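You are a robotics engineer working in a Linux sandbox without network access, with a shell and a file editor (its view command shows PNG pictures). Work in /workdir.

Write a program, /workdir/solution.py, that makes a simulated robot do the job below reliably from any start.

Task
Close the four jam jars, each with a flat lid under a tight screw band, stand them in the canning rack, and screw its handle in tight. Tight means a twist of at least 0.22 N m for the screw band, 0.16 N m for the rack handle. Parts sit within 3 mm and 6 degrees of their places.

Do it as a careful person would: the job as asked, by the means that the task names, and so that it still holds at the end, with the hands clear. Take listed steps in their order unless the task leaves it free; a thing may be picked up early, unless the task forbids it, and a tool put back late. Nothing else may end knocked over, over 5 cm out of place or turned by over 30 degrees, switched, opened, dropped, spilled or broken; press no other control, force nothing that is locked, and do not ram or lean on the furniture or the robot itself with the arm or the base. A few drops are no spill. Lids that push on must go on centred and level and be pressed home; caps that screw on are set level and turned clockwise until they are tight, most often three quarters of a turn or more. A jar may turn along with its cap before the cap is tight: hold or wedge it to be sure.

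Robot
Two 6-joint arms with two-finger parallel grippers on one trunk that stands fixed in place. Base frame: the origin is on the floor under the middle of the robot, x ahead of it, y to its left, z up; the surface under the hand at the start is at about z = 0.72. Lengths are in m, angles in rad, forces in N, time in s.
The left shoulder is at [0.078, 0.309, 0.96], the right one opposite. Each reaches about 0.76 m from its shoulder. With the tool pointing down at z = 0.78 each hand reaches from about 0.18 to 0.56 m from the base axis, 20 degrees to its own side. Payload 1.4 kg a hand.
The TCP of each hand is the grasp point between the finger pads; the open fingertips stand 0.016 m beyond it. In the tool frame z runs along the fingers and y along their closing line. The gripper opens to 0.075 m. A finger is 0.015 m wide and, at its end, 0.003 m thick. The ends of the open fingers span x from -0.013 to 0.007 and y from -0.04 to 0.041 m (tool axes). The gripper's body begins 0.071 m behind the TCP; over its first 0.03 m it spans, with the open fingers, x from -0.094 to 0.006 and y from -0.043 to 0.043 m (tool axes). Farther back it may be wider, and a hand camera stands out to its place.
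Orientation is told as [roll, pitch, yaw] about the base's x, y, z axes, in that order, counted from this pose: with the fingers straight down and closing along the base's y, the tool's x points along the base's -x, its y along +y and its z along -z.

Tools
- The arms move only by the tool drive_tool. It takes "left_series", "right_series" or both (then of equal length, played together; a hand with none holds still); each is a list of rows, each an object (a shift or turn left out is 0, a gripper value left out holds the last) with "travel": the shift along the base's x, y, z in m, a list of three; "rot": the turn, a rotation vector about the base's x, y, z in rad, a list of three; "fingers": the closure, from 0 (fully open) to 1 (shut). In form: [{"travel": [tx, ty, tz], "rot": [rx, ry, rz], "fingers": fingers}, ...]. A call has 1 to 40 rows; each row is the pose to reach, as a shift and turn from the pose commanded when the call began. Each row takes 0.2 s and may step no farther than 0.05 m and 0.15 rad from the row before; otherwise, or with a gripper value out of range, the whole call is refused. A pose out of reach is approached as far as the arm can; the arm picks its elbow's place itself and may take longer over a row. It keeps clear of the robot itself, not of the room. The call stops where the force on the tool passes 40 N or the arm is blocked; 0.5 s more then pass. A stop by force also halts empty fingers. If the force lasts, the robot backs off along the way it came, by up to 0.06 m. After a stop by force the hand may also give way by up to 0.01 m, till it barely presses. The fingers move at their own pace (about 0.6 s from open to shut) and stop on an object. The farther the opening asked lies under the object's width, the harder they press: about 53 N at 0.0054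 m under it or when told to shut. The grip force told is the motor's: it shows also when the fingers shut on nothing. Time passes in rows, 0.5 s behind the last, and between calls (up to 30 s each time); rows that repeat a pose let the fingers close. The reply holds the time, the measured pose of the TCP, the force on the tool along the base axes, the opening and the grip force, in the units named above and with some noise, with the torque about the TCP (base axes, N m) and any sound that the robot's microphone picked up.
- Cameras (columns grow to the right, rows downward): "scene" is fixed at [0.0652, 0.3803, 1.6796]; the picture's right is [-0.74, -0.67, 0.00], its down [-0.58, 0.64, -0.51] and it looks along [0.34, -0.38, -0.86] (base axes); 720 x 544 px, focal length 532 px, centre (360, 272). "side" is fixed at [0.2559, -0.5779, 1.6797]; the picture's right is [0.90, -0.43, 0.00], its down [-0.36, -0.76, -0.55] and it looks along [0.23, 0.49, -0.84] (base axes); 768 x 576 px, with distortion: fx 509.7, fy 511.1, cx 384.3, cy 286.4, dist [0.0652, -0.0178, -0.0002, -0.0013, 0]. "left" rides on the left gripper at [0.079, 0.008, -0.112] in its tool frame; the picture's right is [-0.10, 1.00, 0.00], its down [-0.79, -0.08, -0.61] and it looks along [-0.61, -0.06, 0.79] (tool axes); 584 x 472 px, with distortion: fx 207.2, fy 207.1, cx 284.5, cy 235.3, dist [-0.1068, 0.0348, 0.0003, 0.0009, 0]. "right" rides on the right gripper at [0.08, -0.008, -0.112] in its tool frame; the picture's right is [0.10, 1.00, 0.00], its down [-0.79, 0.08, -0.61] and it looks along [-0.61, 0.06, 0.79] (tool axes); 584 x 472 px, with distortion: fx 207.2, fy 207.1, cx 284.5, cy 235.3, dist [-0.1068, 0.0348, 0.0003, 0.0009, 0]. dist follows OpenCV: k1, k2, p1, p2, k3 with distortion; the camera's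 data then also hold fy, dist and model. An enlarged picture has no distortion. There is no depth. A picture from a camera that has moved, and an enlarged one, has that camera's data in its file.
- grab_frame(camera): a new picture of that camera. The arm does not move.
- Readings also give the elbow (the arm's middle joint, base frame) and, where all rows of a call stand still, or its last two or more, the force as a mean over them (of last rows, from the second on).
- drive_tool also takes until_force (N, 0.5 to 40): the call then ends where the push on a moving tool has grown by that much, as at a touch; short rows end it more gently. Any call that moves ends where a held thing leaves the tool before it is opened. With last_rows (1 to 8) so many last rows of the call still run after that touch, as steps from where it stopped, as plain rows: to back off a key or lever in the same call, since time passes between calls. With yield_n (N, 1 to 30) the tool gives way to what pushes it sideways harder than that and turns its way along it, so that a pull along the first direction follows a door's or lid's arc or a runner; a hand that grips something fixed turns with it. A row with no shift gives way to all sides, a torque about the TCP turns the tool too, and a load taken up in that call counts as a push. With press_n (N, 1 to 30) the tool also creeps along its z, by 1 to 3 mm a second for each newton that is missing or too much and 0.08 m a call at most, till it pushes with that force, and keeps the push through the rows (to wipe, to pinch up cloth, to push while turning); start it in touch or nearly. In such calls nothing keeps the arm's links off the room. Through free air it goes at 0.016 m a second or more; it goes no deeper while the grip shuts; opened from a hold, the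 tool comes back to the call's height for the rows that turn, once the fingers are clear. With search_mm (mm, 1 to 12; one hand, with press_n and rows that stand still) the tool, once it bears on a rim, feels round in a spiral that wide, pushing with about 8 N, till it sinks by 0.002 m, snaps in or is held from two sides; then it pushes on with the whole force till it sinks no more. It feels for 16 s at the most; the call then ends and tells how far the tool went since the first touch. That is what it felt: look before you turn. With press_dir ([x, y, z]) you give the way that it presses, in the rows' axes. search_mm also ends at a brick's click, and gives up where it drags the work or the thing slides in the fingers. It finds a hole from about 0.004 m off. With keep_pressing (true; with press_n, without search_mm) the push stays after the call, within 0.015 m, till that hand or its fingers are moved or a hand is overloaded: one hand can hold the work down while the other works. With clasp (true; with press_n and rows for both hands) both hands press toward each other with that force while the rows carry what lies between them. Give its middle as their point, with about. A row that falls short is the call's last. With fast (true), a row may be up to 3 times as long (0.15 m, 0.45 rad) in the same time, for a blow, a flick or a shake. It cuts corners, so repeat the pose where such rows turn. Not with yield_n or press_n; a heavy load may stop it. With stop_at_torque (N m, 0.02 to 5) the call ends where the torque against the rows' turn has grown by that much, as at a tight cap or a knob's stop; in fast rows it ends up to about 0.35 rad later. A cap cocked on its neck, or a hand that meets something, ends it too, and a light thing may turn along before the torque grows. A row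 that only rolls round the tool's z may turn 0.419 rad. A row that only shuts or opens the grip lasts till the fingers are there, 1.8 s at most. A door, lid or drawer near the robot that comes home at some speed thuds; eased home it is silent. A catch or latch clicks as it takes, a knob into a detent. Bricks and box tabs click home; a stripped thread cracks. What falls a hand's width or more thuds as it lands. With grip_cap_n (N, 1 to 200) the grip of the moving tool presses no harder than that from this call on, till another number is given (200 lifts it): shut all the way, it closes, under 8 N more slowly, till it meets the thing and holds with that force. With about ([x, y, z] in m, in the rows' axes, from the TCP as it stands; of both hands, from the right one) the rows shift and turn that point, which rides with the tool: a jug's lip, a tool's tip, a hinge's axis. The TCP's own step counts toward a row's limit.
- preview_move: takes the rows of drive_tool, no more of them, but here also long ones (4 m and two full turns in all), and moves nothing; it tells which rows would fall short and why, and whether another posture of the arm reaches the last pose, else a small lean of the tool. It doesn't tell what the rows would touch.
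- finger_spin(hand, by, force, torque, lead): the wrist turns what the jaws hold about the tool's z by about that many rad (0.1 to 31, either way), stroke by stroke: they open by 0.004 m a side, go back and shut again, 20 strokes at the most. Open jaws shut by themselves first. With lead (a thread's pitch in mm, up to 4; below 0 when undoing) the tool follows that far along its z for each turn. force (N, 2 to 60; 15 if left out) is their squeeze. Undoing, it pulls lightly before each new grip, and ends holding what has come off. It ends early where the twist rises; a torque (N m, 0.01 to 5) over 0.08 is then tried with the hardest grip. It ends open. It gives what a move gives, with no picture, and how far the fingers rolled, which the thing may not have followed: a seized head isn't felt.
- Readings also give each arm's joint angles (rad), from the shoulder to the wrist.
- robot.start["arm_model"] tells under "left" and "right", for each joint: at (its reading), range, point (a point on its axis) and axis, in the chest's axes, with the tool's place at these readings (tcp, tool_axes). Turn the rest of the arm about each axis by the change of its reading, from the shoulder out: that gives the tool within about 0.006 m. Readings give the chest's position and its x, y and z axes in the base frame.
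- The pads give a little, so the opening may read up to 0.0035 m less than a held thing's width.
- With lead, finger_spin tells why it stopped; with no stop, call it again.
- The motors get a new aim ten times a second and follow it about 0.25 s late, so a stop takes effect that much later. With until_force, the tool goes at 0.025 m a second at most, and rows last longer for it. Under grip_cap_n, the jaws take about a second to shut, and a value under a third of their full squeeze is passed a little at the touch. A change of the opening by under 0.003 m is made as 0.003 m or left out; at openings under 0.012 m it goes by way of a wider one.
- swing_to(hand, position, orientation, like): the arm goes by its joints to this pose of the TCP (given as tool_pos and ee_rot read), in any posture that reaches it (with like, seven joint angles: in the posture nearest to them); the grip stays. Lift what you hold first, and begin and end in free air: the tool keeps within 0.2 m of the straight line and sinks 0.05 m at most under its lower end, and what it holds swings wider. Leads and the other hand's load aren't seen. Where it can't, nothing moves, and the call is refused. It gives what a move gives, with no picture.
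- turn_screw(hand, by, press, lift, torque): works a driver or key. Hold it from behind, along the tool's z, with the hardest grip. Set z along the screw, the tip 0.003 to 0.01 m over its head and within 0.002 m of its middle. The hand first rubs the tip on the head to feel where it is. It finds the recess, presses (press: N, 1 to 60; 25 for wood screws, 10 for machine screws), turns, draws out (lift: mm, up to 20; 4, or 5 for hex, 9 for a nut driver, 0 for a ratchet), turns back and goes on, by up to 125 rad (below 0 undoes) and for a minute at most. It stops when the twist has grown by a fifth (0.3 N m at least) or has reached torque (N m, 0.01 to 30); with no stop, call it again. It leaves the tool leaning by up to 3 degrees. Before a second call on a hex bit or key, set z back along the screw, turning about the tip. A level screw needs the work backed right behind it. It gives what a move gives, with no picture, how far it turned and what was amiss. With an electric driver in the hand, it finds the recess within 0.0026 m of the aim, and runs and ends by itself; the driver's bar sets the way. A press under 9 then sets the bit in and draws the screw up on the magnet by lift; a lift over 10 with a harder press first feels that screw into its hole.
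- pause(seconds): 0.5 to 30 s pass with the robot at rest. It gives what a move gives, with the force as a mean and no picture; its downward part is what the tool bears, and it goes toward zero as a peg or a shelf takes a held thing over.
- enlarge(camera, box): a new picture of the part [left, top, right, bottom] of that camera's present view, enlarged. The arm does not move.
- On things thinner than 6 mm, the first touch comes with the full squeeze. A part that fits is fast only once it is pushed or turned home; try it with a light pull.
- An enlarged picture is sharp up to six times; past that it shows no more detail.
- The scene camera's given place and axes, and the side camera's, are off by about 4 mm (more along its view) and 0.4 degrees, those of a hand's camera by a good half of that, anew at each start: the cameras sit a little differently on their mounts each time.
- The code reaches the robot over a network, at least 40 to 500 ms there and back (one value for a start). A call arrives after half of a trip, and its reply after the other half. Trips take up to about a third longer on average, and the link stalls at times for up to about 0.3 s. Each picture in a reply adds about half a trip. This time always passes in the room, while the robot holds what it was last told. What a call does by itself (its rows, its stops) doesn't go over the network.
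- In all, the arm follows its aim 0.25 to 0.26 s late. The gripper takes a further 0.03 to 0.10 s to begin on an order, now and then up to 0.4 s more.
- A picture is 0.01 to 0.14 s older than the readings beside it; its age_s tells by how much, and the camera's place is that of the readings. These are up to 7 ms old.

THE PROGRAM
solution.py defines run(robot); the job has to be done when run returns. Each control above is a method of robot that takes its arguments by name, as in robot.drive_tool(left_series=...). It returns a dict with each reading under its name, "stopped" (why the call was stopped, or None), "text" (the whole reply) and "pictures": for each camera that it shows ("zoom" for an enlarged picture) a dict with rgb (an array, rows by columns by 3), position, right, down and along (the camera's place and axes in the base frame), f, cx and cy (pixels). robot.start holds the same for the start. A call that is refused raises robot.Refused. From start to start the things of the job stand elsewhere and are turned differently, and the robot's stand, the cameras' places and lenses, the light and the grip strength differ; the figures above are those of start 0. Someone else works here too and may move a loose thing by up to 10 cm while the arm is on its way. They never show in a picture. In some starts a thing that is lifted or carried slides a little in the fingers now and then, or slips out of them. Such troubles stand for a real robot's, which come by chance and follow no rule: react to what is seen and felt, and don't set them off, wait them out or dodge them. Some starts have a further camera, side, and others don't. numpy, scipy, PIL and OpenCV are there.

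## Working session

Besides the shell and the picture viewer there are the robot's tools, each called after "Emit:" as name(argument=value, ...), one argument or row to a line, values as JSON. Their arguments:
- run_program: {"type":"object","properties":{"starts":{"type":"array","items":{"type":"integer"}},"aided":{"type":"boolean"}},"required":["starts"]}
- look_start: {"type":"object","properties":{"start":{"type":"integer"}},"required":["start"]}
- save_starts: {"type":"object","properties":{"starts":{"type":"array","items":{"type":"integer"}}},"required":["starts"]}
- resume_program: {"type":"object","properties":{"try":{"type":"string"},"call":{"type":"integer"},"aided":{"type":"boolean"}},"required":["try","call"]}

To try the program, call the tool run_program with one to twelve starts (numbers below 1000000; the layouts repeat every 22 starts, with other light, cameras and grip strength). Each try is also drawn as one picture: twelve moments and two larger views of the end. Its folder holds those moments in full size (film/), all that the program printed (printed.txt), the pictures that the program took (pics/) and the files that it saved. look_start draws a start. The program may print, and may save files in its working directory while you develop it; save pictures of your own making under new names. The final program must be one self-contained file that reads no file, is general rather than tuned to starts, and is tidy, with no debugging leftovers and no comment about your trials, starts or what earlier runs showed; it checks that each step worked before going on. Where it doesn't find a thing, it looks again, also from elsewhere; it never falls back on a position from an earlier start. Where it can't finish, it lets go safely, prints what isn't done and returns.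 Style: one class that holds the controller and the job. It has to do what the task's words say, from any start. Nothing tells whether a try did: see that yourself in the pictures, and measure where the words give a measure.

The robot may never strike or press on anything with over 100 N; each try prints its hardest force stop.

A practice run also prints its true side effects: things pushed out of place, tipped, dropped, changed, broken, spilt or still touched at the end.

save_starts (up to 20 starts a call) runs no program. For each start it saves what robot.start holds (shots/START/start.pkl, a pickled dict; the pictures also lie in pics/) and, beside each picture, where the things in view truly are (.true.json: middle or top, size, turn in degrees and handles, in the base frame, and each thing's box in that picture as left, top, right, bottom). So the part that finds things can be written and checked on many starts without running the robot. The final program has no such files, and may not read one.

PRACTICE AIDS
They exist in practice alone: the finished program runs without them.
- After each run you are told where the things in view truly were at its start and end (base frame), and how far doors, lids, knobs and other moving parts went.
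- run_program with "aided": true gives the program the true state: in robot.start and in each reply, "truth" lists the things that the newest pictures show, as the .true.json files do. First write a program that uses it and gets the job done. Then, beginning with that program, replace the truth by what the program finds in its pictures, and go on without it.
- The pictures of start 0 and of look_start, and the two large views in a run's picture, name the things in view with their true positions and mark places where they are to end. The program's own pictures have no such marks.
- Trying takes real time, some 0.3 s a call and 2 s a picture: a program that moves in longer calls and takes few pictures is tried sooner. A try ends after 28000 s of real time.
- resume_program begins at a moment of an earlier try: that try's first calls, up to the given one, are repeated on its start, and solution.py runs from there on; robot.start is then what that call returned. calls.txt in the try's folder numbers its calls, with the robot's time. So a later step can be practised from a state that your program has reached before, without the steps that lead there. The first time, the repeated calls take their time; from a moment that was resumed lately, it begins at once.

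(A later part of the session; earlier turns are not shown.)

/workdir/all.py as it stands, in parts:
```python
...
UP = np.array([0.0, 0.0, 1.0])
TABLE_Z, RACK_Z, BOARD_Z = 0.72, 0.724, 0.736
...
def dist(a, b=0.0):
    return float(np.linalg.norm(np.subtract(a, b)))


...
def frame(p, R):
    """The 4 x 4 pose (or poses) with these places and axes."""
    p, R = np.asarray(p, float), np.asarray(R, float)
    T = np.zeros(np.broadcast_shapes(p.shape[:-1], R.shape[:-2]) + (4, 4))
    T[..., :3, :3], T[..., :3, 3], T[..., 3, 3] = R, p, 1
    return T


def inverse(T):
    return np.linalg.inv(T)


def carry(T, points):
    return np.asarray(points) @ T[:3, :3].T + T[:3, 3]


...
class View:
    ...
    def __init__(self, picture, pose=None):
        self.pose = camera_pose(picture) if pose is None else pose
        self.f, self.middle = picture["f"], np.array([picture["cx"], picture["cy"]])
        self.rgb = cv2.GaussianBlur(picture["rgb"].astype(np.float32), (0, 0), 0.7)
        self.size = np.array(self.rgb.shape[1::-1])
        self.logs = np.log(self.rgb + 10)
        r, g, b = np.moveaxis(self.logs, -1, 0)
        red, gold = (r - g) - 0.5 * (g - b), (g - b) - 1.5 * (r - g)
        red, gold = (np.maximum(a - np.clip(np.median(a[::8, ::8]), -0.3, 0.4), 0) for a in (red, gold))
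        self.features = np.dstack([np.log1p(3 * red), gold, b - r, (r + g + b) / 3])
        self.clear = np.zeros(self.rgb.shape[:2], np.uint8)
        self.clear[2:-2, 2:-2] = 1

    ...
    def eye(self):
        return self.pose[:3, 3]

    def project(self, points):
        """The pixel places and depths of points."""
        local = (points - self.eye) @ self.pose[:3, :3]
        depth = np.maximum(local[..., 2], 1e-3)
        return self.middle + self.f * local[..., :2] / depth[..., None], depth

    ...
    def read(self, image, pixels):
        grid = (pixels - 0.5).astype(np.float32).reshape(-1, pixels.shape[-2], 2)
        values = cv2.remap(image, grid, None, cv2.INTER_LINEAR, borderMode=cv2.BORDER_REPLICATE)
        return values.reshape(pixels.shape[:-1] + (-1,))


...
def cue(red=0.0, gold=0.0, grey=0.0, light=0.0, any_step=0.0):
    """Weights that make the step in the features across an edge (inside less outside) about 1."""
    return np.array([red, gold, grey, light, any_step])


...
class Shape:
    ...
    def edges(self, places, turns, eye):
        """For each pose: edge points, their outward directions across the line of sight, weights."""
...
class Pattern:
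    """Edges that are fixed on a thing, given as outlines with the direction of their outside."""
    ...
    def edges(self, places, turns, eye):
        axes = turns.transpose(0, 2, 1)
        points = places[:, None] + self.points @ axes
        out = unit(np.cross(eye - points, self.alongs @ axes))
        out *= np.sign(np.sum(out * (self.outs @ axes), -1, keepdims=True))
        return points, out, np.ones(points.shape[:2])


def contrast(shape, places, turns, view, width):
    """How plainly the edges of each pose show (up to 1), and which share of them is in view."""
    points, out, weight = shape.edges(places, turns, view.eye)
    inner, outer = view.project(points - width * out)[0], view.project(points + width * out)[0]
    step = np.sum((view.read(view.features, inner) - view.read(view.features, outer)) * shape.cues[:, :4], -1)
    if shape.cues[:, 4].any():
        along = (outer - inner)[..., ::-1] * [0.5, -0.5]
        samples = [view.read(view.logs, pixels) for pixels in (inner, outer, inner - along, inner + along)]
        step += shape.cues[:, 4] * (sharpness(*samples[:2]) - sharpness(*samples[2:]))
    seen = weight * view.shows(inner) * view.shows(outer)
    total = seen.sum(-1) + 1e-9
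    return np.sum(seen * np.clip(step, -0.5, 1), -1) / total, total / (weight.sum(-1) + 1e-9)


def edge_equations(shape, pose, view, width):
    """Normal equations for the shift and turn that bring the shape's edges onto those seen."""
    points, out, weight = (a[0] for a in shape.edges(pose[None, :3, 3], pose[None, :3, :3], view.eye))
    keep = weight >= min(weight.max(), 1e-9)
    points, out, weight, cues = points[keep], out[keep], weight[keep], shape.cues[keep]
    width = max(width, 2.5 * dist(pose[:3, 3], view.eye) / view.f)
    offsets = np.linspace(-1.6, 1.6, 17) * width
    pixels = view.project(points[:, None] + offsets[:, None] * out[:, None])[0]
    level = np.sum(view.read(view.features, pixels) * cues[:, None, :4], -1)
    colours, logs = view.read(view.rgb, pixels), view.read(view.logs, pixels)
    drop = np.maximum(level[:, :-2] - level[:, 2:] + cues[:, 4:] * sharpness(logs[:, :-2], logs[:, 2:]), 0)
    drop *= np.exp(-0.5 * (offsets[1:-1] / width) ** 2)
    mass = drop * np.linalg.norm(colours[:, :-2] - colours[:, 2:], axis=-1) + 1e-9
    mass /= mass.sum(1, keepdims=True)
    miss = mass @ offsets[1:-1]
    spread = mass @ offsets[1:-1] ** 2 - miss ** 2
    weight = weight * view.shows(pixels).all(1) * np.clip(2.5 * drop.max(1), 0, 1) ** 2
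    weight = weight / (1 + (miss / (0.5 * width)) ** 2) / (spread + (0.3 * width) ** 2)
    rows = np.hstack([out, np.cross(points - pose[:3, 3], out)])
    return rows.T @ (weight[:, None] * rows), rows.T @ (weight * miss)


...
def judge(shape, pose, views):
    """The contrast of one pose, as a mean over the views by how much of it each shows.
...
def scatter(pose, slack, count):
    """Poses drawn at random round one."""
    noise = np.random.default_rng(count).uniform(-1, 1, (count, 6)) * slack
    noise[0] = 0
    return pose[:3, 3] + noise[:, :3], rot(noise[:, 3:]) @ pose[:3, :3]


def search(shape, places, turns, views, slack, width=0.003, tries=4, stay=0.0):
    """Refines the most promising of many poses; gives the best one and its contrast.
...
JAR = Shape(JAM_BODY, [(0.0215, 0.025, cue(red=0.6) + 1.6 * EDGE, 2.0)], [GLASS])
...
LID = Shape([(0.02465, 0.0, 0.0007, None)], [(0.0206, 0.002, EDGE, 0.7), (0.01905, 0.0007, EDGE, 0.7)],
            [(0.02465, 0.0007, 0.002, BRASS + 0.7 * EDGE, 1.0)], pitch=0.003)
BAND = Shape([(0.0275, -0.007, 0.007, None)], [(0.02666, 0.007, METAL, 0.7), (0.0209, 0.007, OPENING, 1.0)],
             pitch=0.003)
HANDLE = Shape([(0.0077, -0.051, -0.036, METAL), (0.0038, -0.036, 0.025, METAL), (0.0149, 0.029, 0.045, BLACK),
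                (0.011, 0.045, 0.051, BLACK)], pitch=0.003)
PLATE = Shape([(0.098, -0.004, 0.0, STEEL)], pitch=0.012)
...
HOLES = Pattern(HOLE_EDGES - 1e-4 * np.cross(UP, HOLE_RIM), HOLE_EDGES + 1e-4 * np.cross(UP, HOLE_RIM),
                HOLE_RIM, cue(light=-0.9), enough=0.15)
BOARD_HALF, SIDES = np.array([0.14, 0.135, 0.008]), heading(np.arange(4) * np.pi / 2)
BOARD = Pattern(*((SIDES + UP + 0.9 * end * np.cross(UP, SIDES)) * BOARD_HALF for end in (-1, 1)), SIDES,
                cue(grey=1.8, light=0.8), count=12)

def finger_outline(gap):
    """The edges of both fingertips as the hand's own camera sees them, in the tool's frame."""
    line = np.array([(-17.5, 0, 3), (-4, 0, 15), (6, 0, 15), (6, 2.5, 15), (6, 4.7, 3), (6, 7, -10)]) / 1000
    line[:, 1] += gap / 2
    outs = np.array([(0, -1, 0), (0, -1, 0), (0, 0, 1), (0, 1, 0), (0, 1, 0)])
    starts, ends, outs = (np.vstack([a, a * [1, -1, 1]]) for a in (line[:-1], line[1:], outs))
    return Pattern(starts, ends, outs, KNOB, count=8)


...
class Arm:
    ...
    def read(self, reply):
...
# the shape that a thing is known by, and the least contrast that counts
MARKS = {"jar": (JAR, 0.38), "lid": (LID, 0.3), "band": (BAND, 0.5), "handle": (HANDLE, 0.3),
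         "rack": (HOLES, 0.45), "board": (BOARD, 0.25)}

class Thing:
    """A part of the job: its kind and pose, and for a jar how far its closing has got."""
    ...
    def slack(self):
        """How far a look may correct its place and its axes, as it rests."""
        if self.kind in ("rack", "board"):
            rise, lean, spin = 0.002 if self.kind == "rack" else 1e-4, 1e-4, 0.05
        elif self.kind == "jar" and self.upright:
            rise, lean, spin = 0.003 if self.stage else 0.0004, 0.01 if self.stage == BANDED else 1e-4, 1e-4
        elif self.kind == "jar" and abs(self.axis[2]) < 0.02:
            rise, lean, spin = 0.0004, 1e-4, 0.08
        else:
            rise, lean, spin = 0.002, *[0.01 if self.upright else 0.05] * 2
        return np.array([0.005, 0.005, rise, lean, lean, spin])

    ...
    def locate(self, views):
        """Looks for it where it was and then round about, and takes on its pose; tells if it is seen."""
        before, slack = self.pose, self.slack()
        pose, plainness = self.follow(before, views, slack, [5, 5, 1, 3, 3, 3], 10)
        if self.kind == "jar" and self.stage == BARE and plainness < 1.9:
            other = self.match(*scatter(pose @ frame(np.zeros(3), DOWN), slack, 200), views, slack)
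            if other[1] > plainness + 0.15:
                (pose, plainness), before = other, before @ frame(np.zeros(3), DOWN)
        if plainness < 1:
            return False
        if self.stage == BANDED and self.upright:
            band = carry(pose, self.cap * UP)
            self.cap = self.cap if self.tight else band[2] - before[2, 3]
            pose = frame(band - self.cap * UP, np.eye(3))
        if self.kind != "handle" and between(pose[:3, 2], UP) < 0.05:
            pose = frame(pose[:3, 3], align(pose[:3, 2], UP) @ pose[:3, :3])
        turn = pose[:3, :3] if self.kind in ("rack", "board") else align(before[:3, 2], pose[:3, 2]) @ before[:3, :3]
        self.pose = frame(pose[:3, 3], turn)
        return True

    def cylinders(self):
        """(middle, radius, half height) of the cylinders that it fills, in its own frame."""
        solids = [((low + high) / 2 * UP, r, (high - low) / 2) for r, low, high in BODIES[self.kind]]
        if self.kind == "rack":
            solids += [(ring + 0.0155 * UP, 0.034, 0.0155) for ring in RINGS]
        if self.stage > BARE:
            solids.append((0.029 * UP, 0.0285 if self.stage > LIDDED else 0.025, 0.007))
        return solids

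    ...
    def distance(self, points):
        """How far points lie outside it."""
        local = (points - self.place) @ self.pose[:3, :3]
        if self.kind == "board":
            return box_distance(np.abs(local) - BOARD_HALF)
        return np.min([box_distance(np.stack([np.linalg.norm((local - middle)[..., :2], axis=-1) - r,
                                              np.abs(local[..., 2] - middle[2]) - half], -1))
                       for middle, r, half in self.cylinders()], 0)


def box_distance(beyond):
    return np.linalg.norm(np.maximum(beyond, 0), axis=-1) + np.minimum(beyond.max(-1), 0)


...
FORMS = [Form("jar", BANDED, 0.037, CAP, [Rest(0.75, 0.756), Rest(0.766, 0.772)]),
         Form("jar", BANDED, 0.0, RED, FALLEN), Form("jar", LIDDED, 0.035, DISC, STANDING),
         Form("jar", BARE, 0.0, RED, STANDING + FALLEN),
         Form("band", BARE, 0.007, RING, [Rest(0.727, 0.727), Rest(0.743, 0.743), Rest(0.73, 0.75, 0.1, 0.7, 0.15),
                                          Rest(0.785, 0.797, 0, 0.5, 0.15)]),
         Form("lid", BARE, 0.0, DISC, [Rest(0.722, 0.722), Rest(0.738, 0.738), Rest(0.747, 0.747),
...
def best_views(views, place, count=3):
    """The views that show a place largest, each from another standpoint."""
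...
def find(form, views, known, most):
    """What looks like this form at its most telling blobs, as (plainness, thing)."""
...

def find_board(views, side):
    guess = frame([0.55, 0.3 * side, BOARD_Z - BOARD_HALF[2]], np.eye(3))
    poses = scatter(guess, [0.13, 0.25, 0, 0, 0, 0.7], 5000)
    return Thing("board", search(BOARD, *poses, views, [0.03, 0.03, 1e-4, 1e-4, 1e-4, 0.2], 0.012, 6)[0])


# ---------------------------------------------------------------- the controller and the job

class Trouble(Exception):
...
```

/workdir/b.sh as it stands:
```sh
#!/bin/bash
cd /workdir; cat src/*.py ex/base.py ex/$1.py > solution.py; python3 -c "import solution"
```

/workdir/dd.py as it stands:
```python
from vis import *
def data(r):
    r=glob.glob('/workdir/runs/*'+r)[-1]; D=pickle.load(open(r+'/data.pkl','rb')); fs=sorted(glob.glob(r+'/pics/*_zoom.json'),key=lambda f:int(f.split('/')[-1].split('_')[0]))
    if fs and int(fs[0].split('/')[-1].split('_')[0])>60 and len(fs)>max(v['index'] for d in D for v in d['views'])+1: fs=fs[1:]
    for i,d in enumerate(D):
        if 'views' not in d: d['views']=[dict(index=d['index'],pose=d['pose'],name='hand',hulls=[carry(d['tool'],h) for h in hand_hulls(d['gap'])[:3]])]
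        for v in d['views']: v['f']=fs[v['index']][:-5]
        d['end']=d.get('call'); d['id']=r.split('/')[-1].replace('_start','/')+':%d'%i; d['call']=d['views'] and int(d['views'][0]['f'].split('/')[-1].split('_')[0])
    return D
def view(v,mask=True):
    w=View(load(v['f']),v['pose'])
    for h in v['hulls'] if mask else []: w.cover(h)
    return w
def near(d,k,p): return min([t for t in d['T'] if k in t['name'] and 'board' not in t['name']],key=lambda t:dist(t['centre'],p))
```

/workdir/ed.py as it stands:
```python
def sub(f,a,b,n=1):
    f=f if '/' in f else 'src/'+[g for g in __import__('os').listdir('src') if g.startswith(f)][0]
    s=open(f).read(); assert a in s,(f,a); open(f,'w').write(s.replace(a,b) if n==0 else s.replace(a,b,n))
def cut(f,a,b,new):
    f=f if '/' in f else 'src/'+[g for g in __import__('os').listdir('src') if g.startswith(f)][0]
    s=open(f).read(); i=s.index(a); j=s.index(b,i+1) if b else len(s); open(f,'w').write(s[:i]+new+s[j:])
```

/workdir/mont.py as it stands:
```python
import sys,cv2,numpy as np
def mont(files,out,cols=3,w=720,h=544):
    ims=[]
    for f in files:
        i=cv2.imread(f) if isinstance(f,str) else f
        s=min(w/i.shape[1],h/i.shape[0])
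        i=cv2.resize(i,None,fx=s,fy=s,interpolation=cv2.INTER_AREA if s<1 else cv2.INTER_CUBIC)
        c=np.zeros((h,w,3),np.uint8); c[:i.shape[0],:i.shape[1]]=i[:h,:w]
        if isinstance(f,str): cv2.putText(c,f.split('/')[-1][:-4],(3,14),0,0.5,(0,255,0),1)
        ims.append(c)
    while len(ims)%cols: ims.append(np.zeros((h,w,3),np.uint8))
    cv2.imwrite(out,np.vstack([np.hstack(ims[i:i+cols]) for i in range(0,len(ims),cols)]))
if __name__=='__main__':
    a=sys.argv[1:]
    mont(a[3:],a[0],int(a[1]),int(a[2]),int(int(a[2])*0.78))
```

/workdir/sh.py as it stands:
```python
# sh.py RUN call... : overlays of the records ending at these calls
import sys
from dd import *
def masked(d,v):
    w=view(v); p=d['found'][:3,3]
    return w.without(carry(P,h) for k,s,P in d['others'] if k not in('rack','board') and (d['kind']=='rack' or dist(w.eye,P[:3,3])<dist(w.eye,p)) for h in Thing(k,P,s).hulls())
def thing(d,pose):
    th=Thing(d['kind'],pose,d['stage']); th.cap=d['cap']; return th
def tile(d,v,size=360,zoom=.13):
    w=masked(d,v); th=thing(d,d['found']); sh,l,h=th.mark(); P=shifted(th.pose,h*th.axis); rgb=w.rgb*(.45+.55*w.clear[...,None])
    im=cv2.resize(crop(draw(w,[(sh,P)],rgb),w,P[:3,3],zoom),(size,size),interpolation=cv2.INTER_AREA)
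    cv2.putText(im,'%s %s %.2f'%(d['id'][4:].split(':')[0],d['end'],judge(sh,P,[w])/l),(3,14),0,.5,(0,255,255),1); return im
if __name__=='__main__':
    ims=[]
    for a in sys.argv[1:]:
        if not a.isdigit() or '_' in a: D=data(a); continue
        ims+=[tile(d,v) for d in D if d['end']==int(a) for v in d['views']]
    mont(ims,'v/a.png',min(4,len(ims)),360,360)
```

```bash
cd /workdir; cat > p2.py <<'E'
from ed import *
cut('c_shapes','BOARD = Pattern','def finger_outline','''

def board_outline(near_sides, colour):
    """The edges of a board's top, and the lower edges of those sides that face the camera."""
    outs = np.vstack([SIDES, near_sides])
    middles = outs + np.where(np.arange(len(outs)) < 4, 1, -1)[:, None] * UP
    return Pattern(*((middles + 0.9 * end * np.cross(UP, outs)) * BOARD_HALF for end in (-1, 1)), outs, colour, 12)


''')
sub('e_world','''(HANDLE, 0.3),
         "rack": (HOLES, 0.45), "board": (BOARD, 0.25)}''','''(HANDLE, 0.3), "rack": (HOLES, 0.45)}''')
sub('e_world','''        if self.kind in ("rack", "board"):
            rise, lean, spin = 0.002 if self.kind == "rack" else 1e-4, 1e-4, 0.05''','''        if self.kind == "rack":
            rise, lean, spin = 0.002, 1e-4, 0.05''')
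sub('e_world','if self.kind in ("rack", "board") else align','if self.kind == "rack" else align')
cut('e_z','def find_board',None,'''def find_board(views, side):
    """The board on one side of the rack, from views that share a standpoint."""
    guess, slack = frame([0.55, 0.3 * side, BOARD_Z - BOARD_HALF[2]], np.eye(3)), [0.03, 0.03, 1e-4, 1e-4, 1e-4, 0.2]
    outline = board_outline(SIDES[:0], cue(grey=1.8, light=0.8))
    pose, _ = search(outline, *scatter(guess, [0.13, 0.25, 0, 0, 0, 0.7], 5000), views, slack, 0.012, 6)
    outline = board_outline(SIDES[SIDES @ carry(inverse(pose), views[0].eye) > 0.2], cue(0, 0, 0.6, 0.3, 1.2))
    return Thing("board", search(outline, *scatter(pose, [0.02, 0.02, 0, 0, 0, 0.02], 600), views, slack, 0.002)[0])
''')
sub('b_see','''        self.rgb = cv2.GaussianBlur(picture["rgb"].astype(np.float32), (0, 0), 0.7)
        self.size = np.array(self.rgb.shape[1::-1])
        self.logs = np.log(self.rgb + 10)
''','''        self.logs = np.log(cv2.GaussianBlur(picture["rgb"].astype(np.float32), (0, 0), 0.7) + 10)
        self.size = np.array(self.logs.shape[1::-1])
''')
sub('b_see','np.zeros(self.rgb.shape[:2], np.uint8)','np.zeros(self.logs.shape[:2], np.uint8)')
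sub('b_see','''    colours, logs = view.read(view.rgb, pixels), view.read(view.logs, pixels)
''','''    logs = view.read(view.logs, pixels)
    colours = np.exp(logs)
''')
E
python3 p2.py; ./b.sh go; grep -n "\.rgb" *.py | grep -v "^t[0-9]\|^solution" | head; export OMP_NUM_THREADS=1; python3 t44.py handle,band 7 024_start66 024_start69 024_start71; python3 mock.py 0; free -m
```

```text
all.py:88:        self.rgb = cv2.GaussianBlur(picture["rgb"].astype(np.float32), (0, 0), 0.7)
all.py:89:        self.size = np.array(self.rgb.shape[1::-1])
all.py:90:        self.logs = np.log(self.rgb + 10)
all.py:95:        self.clear = np.zeros(self.rgb.shape[:2], np.uint8)
all.py:255:    colours, logs = view.read(view.rgb, pixels), view.read(view.logs, pixels)
lab2.py:14:    X=carry(P,np.stack([np.abs(r)*np.cos(an),np.abs(r)*np.sin(an),h],-1)); im=v.read(v.rgb,v.project(X)[0])[...,::-1].astype(np.uint8).copy()
p2.py:26:sub('b_see','''        self.rgb = cv2.GaussianBlur(picture["rgb"].astype(np.float32), (0, 0), 0.7)
p2.py:27:        self.size = np.array(self.rgb.shape[1::-1])
p2.py:28:        self.logs = np.log(self.rgb + 10)
p2.py:32:sub('b_see','np.zeros(self.rgb.shape[:2], np.uint8)','np.zeros(self.logs.shape[:2], np.uint8)')
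66 band 4s  | 1.9 e1 | 1.9 e3 | 1.9 e1 | 1.5 e2 t32/31 | 0.3 x | 0.3 x | 0.3 x
66 handle 3s  | 1.7 e5 t86/84 | 0.5 x | 0.3 x | -0.1 x
69 band 3s  | 1.7 e20 | 1.6 e2 t19/18 | 1.4 e1 t27/26 | 1.4 e2 t30/29 | 0.3 x | 0.2 x | 0.1 x
69 handle 3s  | 1.6 e5 t92/98 | 0.4 x | 0.1 x | 0.1 x
71 band 2s  | 2.0 e2 | 1.9 e3 | 1.9 e3 | 1.8 e3 | 1.8 x[ 0.59 -0.58] | 0.6 x | 0.2 x
71 handle 3s  | 2.2 e2 t85/84 | 0.4 x | 0.3 x | 0.3 x
== mock 0 [] calls 409 clock 1164 cpu 6
               total        used        free      shared  buff/cache   available
Mem:            3984         365        3380          13         474        3619
Swap:              0           0           0
```

```bash
cd /workdir; cat vis.py sh.py; cat > t50.py <<'E'
from sh import *
from mont import mont
ims=[]
for r,pick in (('024_start69',0),('024_start71',4)):
    D=data(r); d=D[0]; V=[view(v) for v in d['views']][:7]
    known=[Thing(k,P,s) for k,s,P in d['others'] if k in('board','rack')]
    F=sorted(find(FORMS[4],V,known,7),key=first,reverse=True); th=F[pick][1]; print(th.place,th.axis, near(d,'band',th.place))
    for v in best_views(V,th.place):
        im=(np.exp(v.logs)-10).clip(0,255).astype(np.uint8)[...,::-1].copy(); c=v.project(th.place)[0]; h=int(.07*v.f/dist(v.eye,th.place))
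        pts,_,w=BAND.edges(th.pose[None,:3,3],th.pose[None,:3,:3],v.eye); M=np.array([[150/h,0,150-c[0]*150/h],[0,150/h,150-c[1]*150/h]]); o=cv2.warpAffine(im,M,(300,300))
        for p in v.project(pts[0])[0][w[0]>0]: cv2.circle(o,tuple(((p-.5)@M[:,:2].T+M[:,2]).astype(int)),1,(0,255,0),-1)
        ims.append(o); print(v.eye.round(2),judge(BAND,th.pose,[v]))
mont(ims,'v/a.png',6,230,230)
E
python3 t50.py
```

```text
from dev import *
import os
from mont import mont
np.set_printoptions(precision=4,suppress=True,linewidth=170)
_s=''.join(open(f).read() for f in sorted(glob.glob('/workdir/src/*.py'))); open('/workdir/all.py','w').write(_s); exec(compile(_s,'/workdir/all.py','exec'),globals())
def draw(view,items,rgb=None,scale=1):
    im=np.ascontiguousarray(np.clip(view.rgb if rgb is None else rgb,0,255).astype(np.uint8)[...,::-1])
    if scale!=1: im=cv2.resize(im,None,fx=scale,fy=scale,interpolation=cv2.INTER_CUBIC)
    for it in items:
        sh,T=it[:2]; col=it[2] if len(it)>2 else (0,255,0)
        P,o,w=sh.edges(T[None,:3,3],T[None,:3,:3],view.eye); px=view.project(P[0][w[0]>0])[0]*scale
        for u in px:
            if np.abs(u).max()<1e4: cv2.circle(im,tuple(np.round((u-.5)*8).astype(int)),8,col,-1,cv2.LINE_AA,3)
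    return im
def crop(im,view,P,size,scale=1):
    u,d=view.project(np.array(P)); r=int(size/2*view.f/d*scale); u=u*scale
    return cv2.getRectSubPix(im,(2*r,2*r),(float(u[0]),float(u[1])))
# sh.py RUN call... : overlays of the records ending at these calls
import sys
from dd import *
def masked(d,v):
    w=view(v); p=d['found'][:3,3]
    return w.without(carry(P,h) for k,s,P in d['others'] if k not in('rack','board') and (d['kind']=='rack' or dist(w.eye,P[:3,3])<dist(w.eye,p)) for h in Thing(k,P,s).hulls())
def thing(d,pose):
    th=Thing(d['kind'],pose,d['stage']); th.cap=d['cap']; return th
def tile(d,v,size=360,zoom=.13):
    w=masked(d,v); th=thing(d,d['found']); sh,l,h=th.mark(); P=shifted(th.pose,h*th.axis); rgb=w.rgb*(.45+.55*w.clear[...,None])
    im=cv2.resize(crop(draw(w,[(sh,P)],rgb),w,P[:3,3],zoom),(size,size),interpolation=cv2.INTER_AREA)
    cv2.putText(im,'%s %s %.2f'%(d['id'][4:].split(':')[0],d['end'],judge(sh,P,[w])/l),(3,14),0,.5,(0,255,255),1); return im
if __name__=='__main__':
    ims=[]
    for a in sys.argv[1:]:
        if not a.isdigit() or '_' in a: D=data(a); continue
        ims+=[tile(d,v) for d in D if d['end']==int(a) for v in d['views']]
    mont(ims,'v/a.png',min(4,len(ims)),360,360)
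[0.4571 0.3351 0.7271] [ 0. -0.  1.] {'name': 'screw band', 'centre': [0.47, 0.324, 0.743], 'size': [0.057, 0.057, 0.014], 'yaw': 27.0, 'tilt': 0, 'foot_top_z': [0.736, 0.75]}
[ 0.99 -0.18  1.63] 0.8614746979981761
[ 0.5929 -0.5801  0.7382] [ 0.0716 -0.5535  0.8298] {'name': 'screw band', 'centre': [0.414, -0.311, 0.743], 'size': [0.057, 0.057, 0.014], 'yaw': -87.0, 'tilt': 0, 'foot_top_z': [0.736, 0.75]}
[0.56 0.8  1.45] 0.9666483084264643
```

View /workdir/v/a.png

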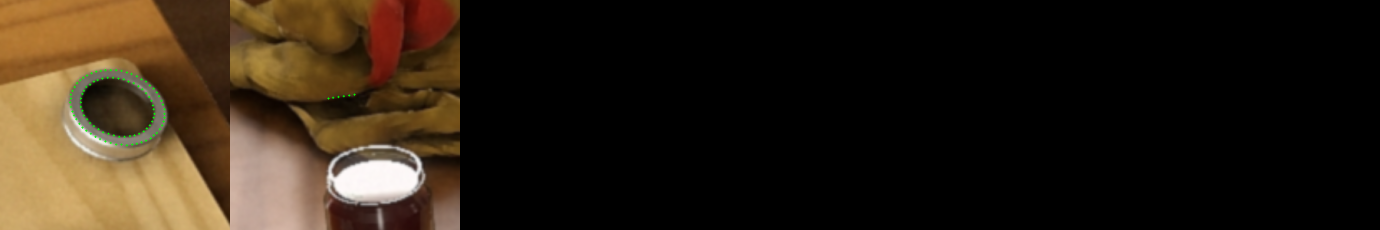

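```bash
cd /workdir; cat > p2.py <<'E'
from ed import *
sub('b_see','total / (weight.sum(-1) + 1e-9)','total / np.maximum(weight.sum(-1), 20)')
sub('e_world','return box_distance(np.abs(local) - BOARD_HALF)','return box_distance(np.maximum(local, local * [-1, -1, 1]) - BOARD_HALF)')
sub('./vis.py','view.rgb if rgb','np.exp(view.logs)-10 if rgb'); sub('./sh.py','w.rgb*','(np.exp(w.logs)-10)*')
E
python3 p2.py; ./b.sh go; export OMP_NUM_THREADS=1; python3 t44.py handle,band,lid 7 024_start69 024_start71; python3 mock.py 0 3; python3 - <<'E'
from vis import *
for n,s in (('jar',JAR),('lid',LID),('band',BAND),('handle',HANDLE),('plate',PLATE)):
    print(n,[s.edges(np.zeros((1,3)),np.eye(3)[None],.3*np.array([np.sin(t),0,np.cos(t)]))[2].sum().round() for t in (0.05,.5,1,1.4,2,3)])
E
```

```text
69 band 3s  | 1.7 e1 | 1.6 e2 t19/18 | 1.4 e1 t27/26 | 1.4 e2 t30/29 | 0.1 x | 0.1 x | -0.1 x
69 lid 4s  | 2.0 e2 | 1.9 e2 | 1.9 e2 | 1.8 e1 | 0.5 x | 0.3 x | 0.3 x
69 handle 3s  | 1.6 e5 t92/98 | 0.4 x | 0.1 x | 0.0 x
71 band 2s  | 2.0 e2 | 1.9 e3 | 1.9 e3 | 1.8 e3 | 0.9 x | 0.5 x | 0.2 x
71 lid 4s  | 1.8 e3 | 1.7 e4 | 1.7 e3 | 1.7 e3 | 1.0 x | 0.7 x | 0.6 x
71 handle 3s  | 2.2 e2 t85/84 | 0.4 x | 0.3 x | 0.3 x
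== mock 0 [] calls 409 clock 1164 cpu 6
== mock 3 [] calls 402 clock 1127 cpu 5
jar [np.float64(126.0), np.float64(132.0), np.float64(121.0), np.float64(106.0), np.float64(93.0), np.float64(68.0)]
lid [np.float64(159.0), np.float64(110.0), np.float64(90.0), np.float64(74.0), np.float64(37.0), np.float64(44.0)]
band [np.float64(81.0), np.float64(76.0), np.float64(64.0), np.float64(53.0), np.float64(0.0), np.float64(0.0)]
handle [np.float64(35.0), np.float64(61.0), np.float64(80.0), np.float64(97.0), np.float64(83.0), np.float64(35.0)]
plate [np.float64(51.0), np.float64(50.0), np.float64(42.0), np.float64(34.0), np.float64(38.0), np.float64(51.0)]
```

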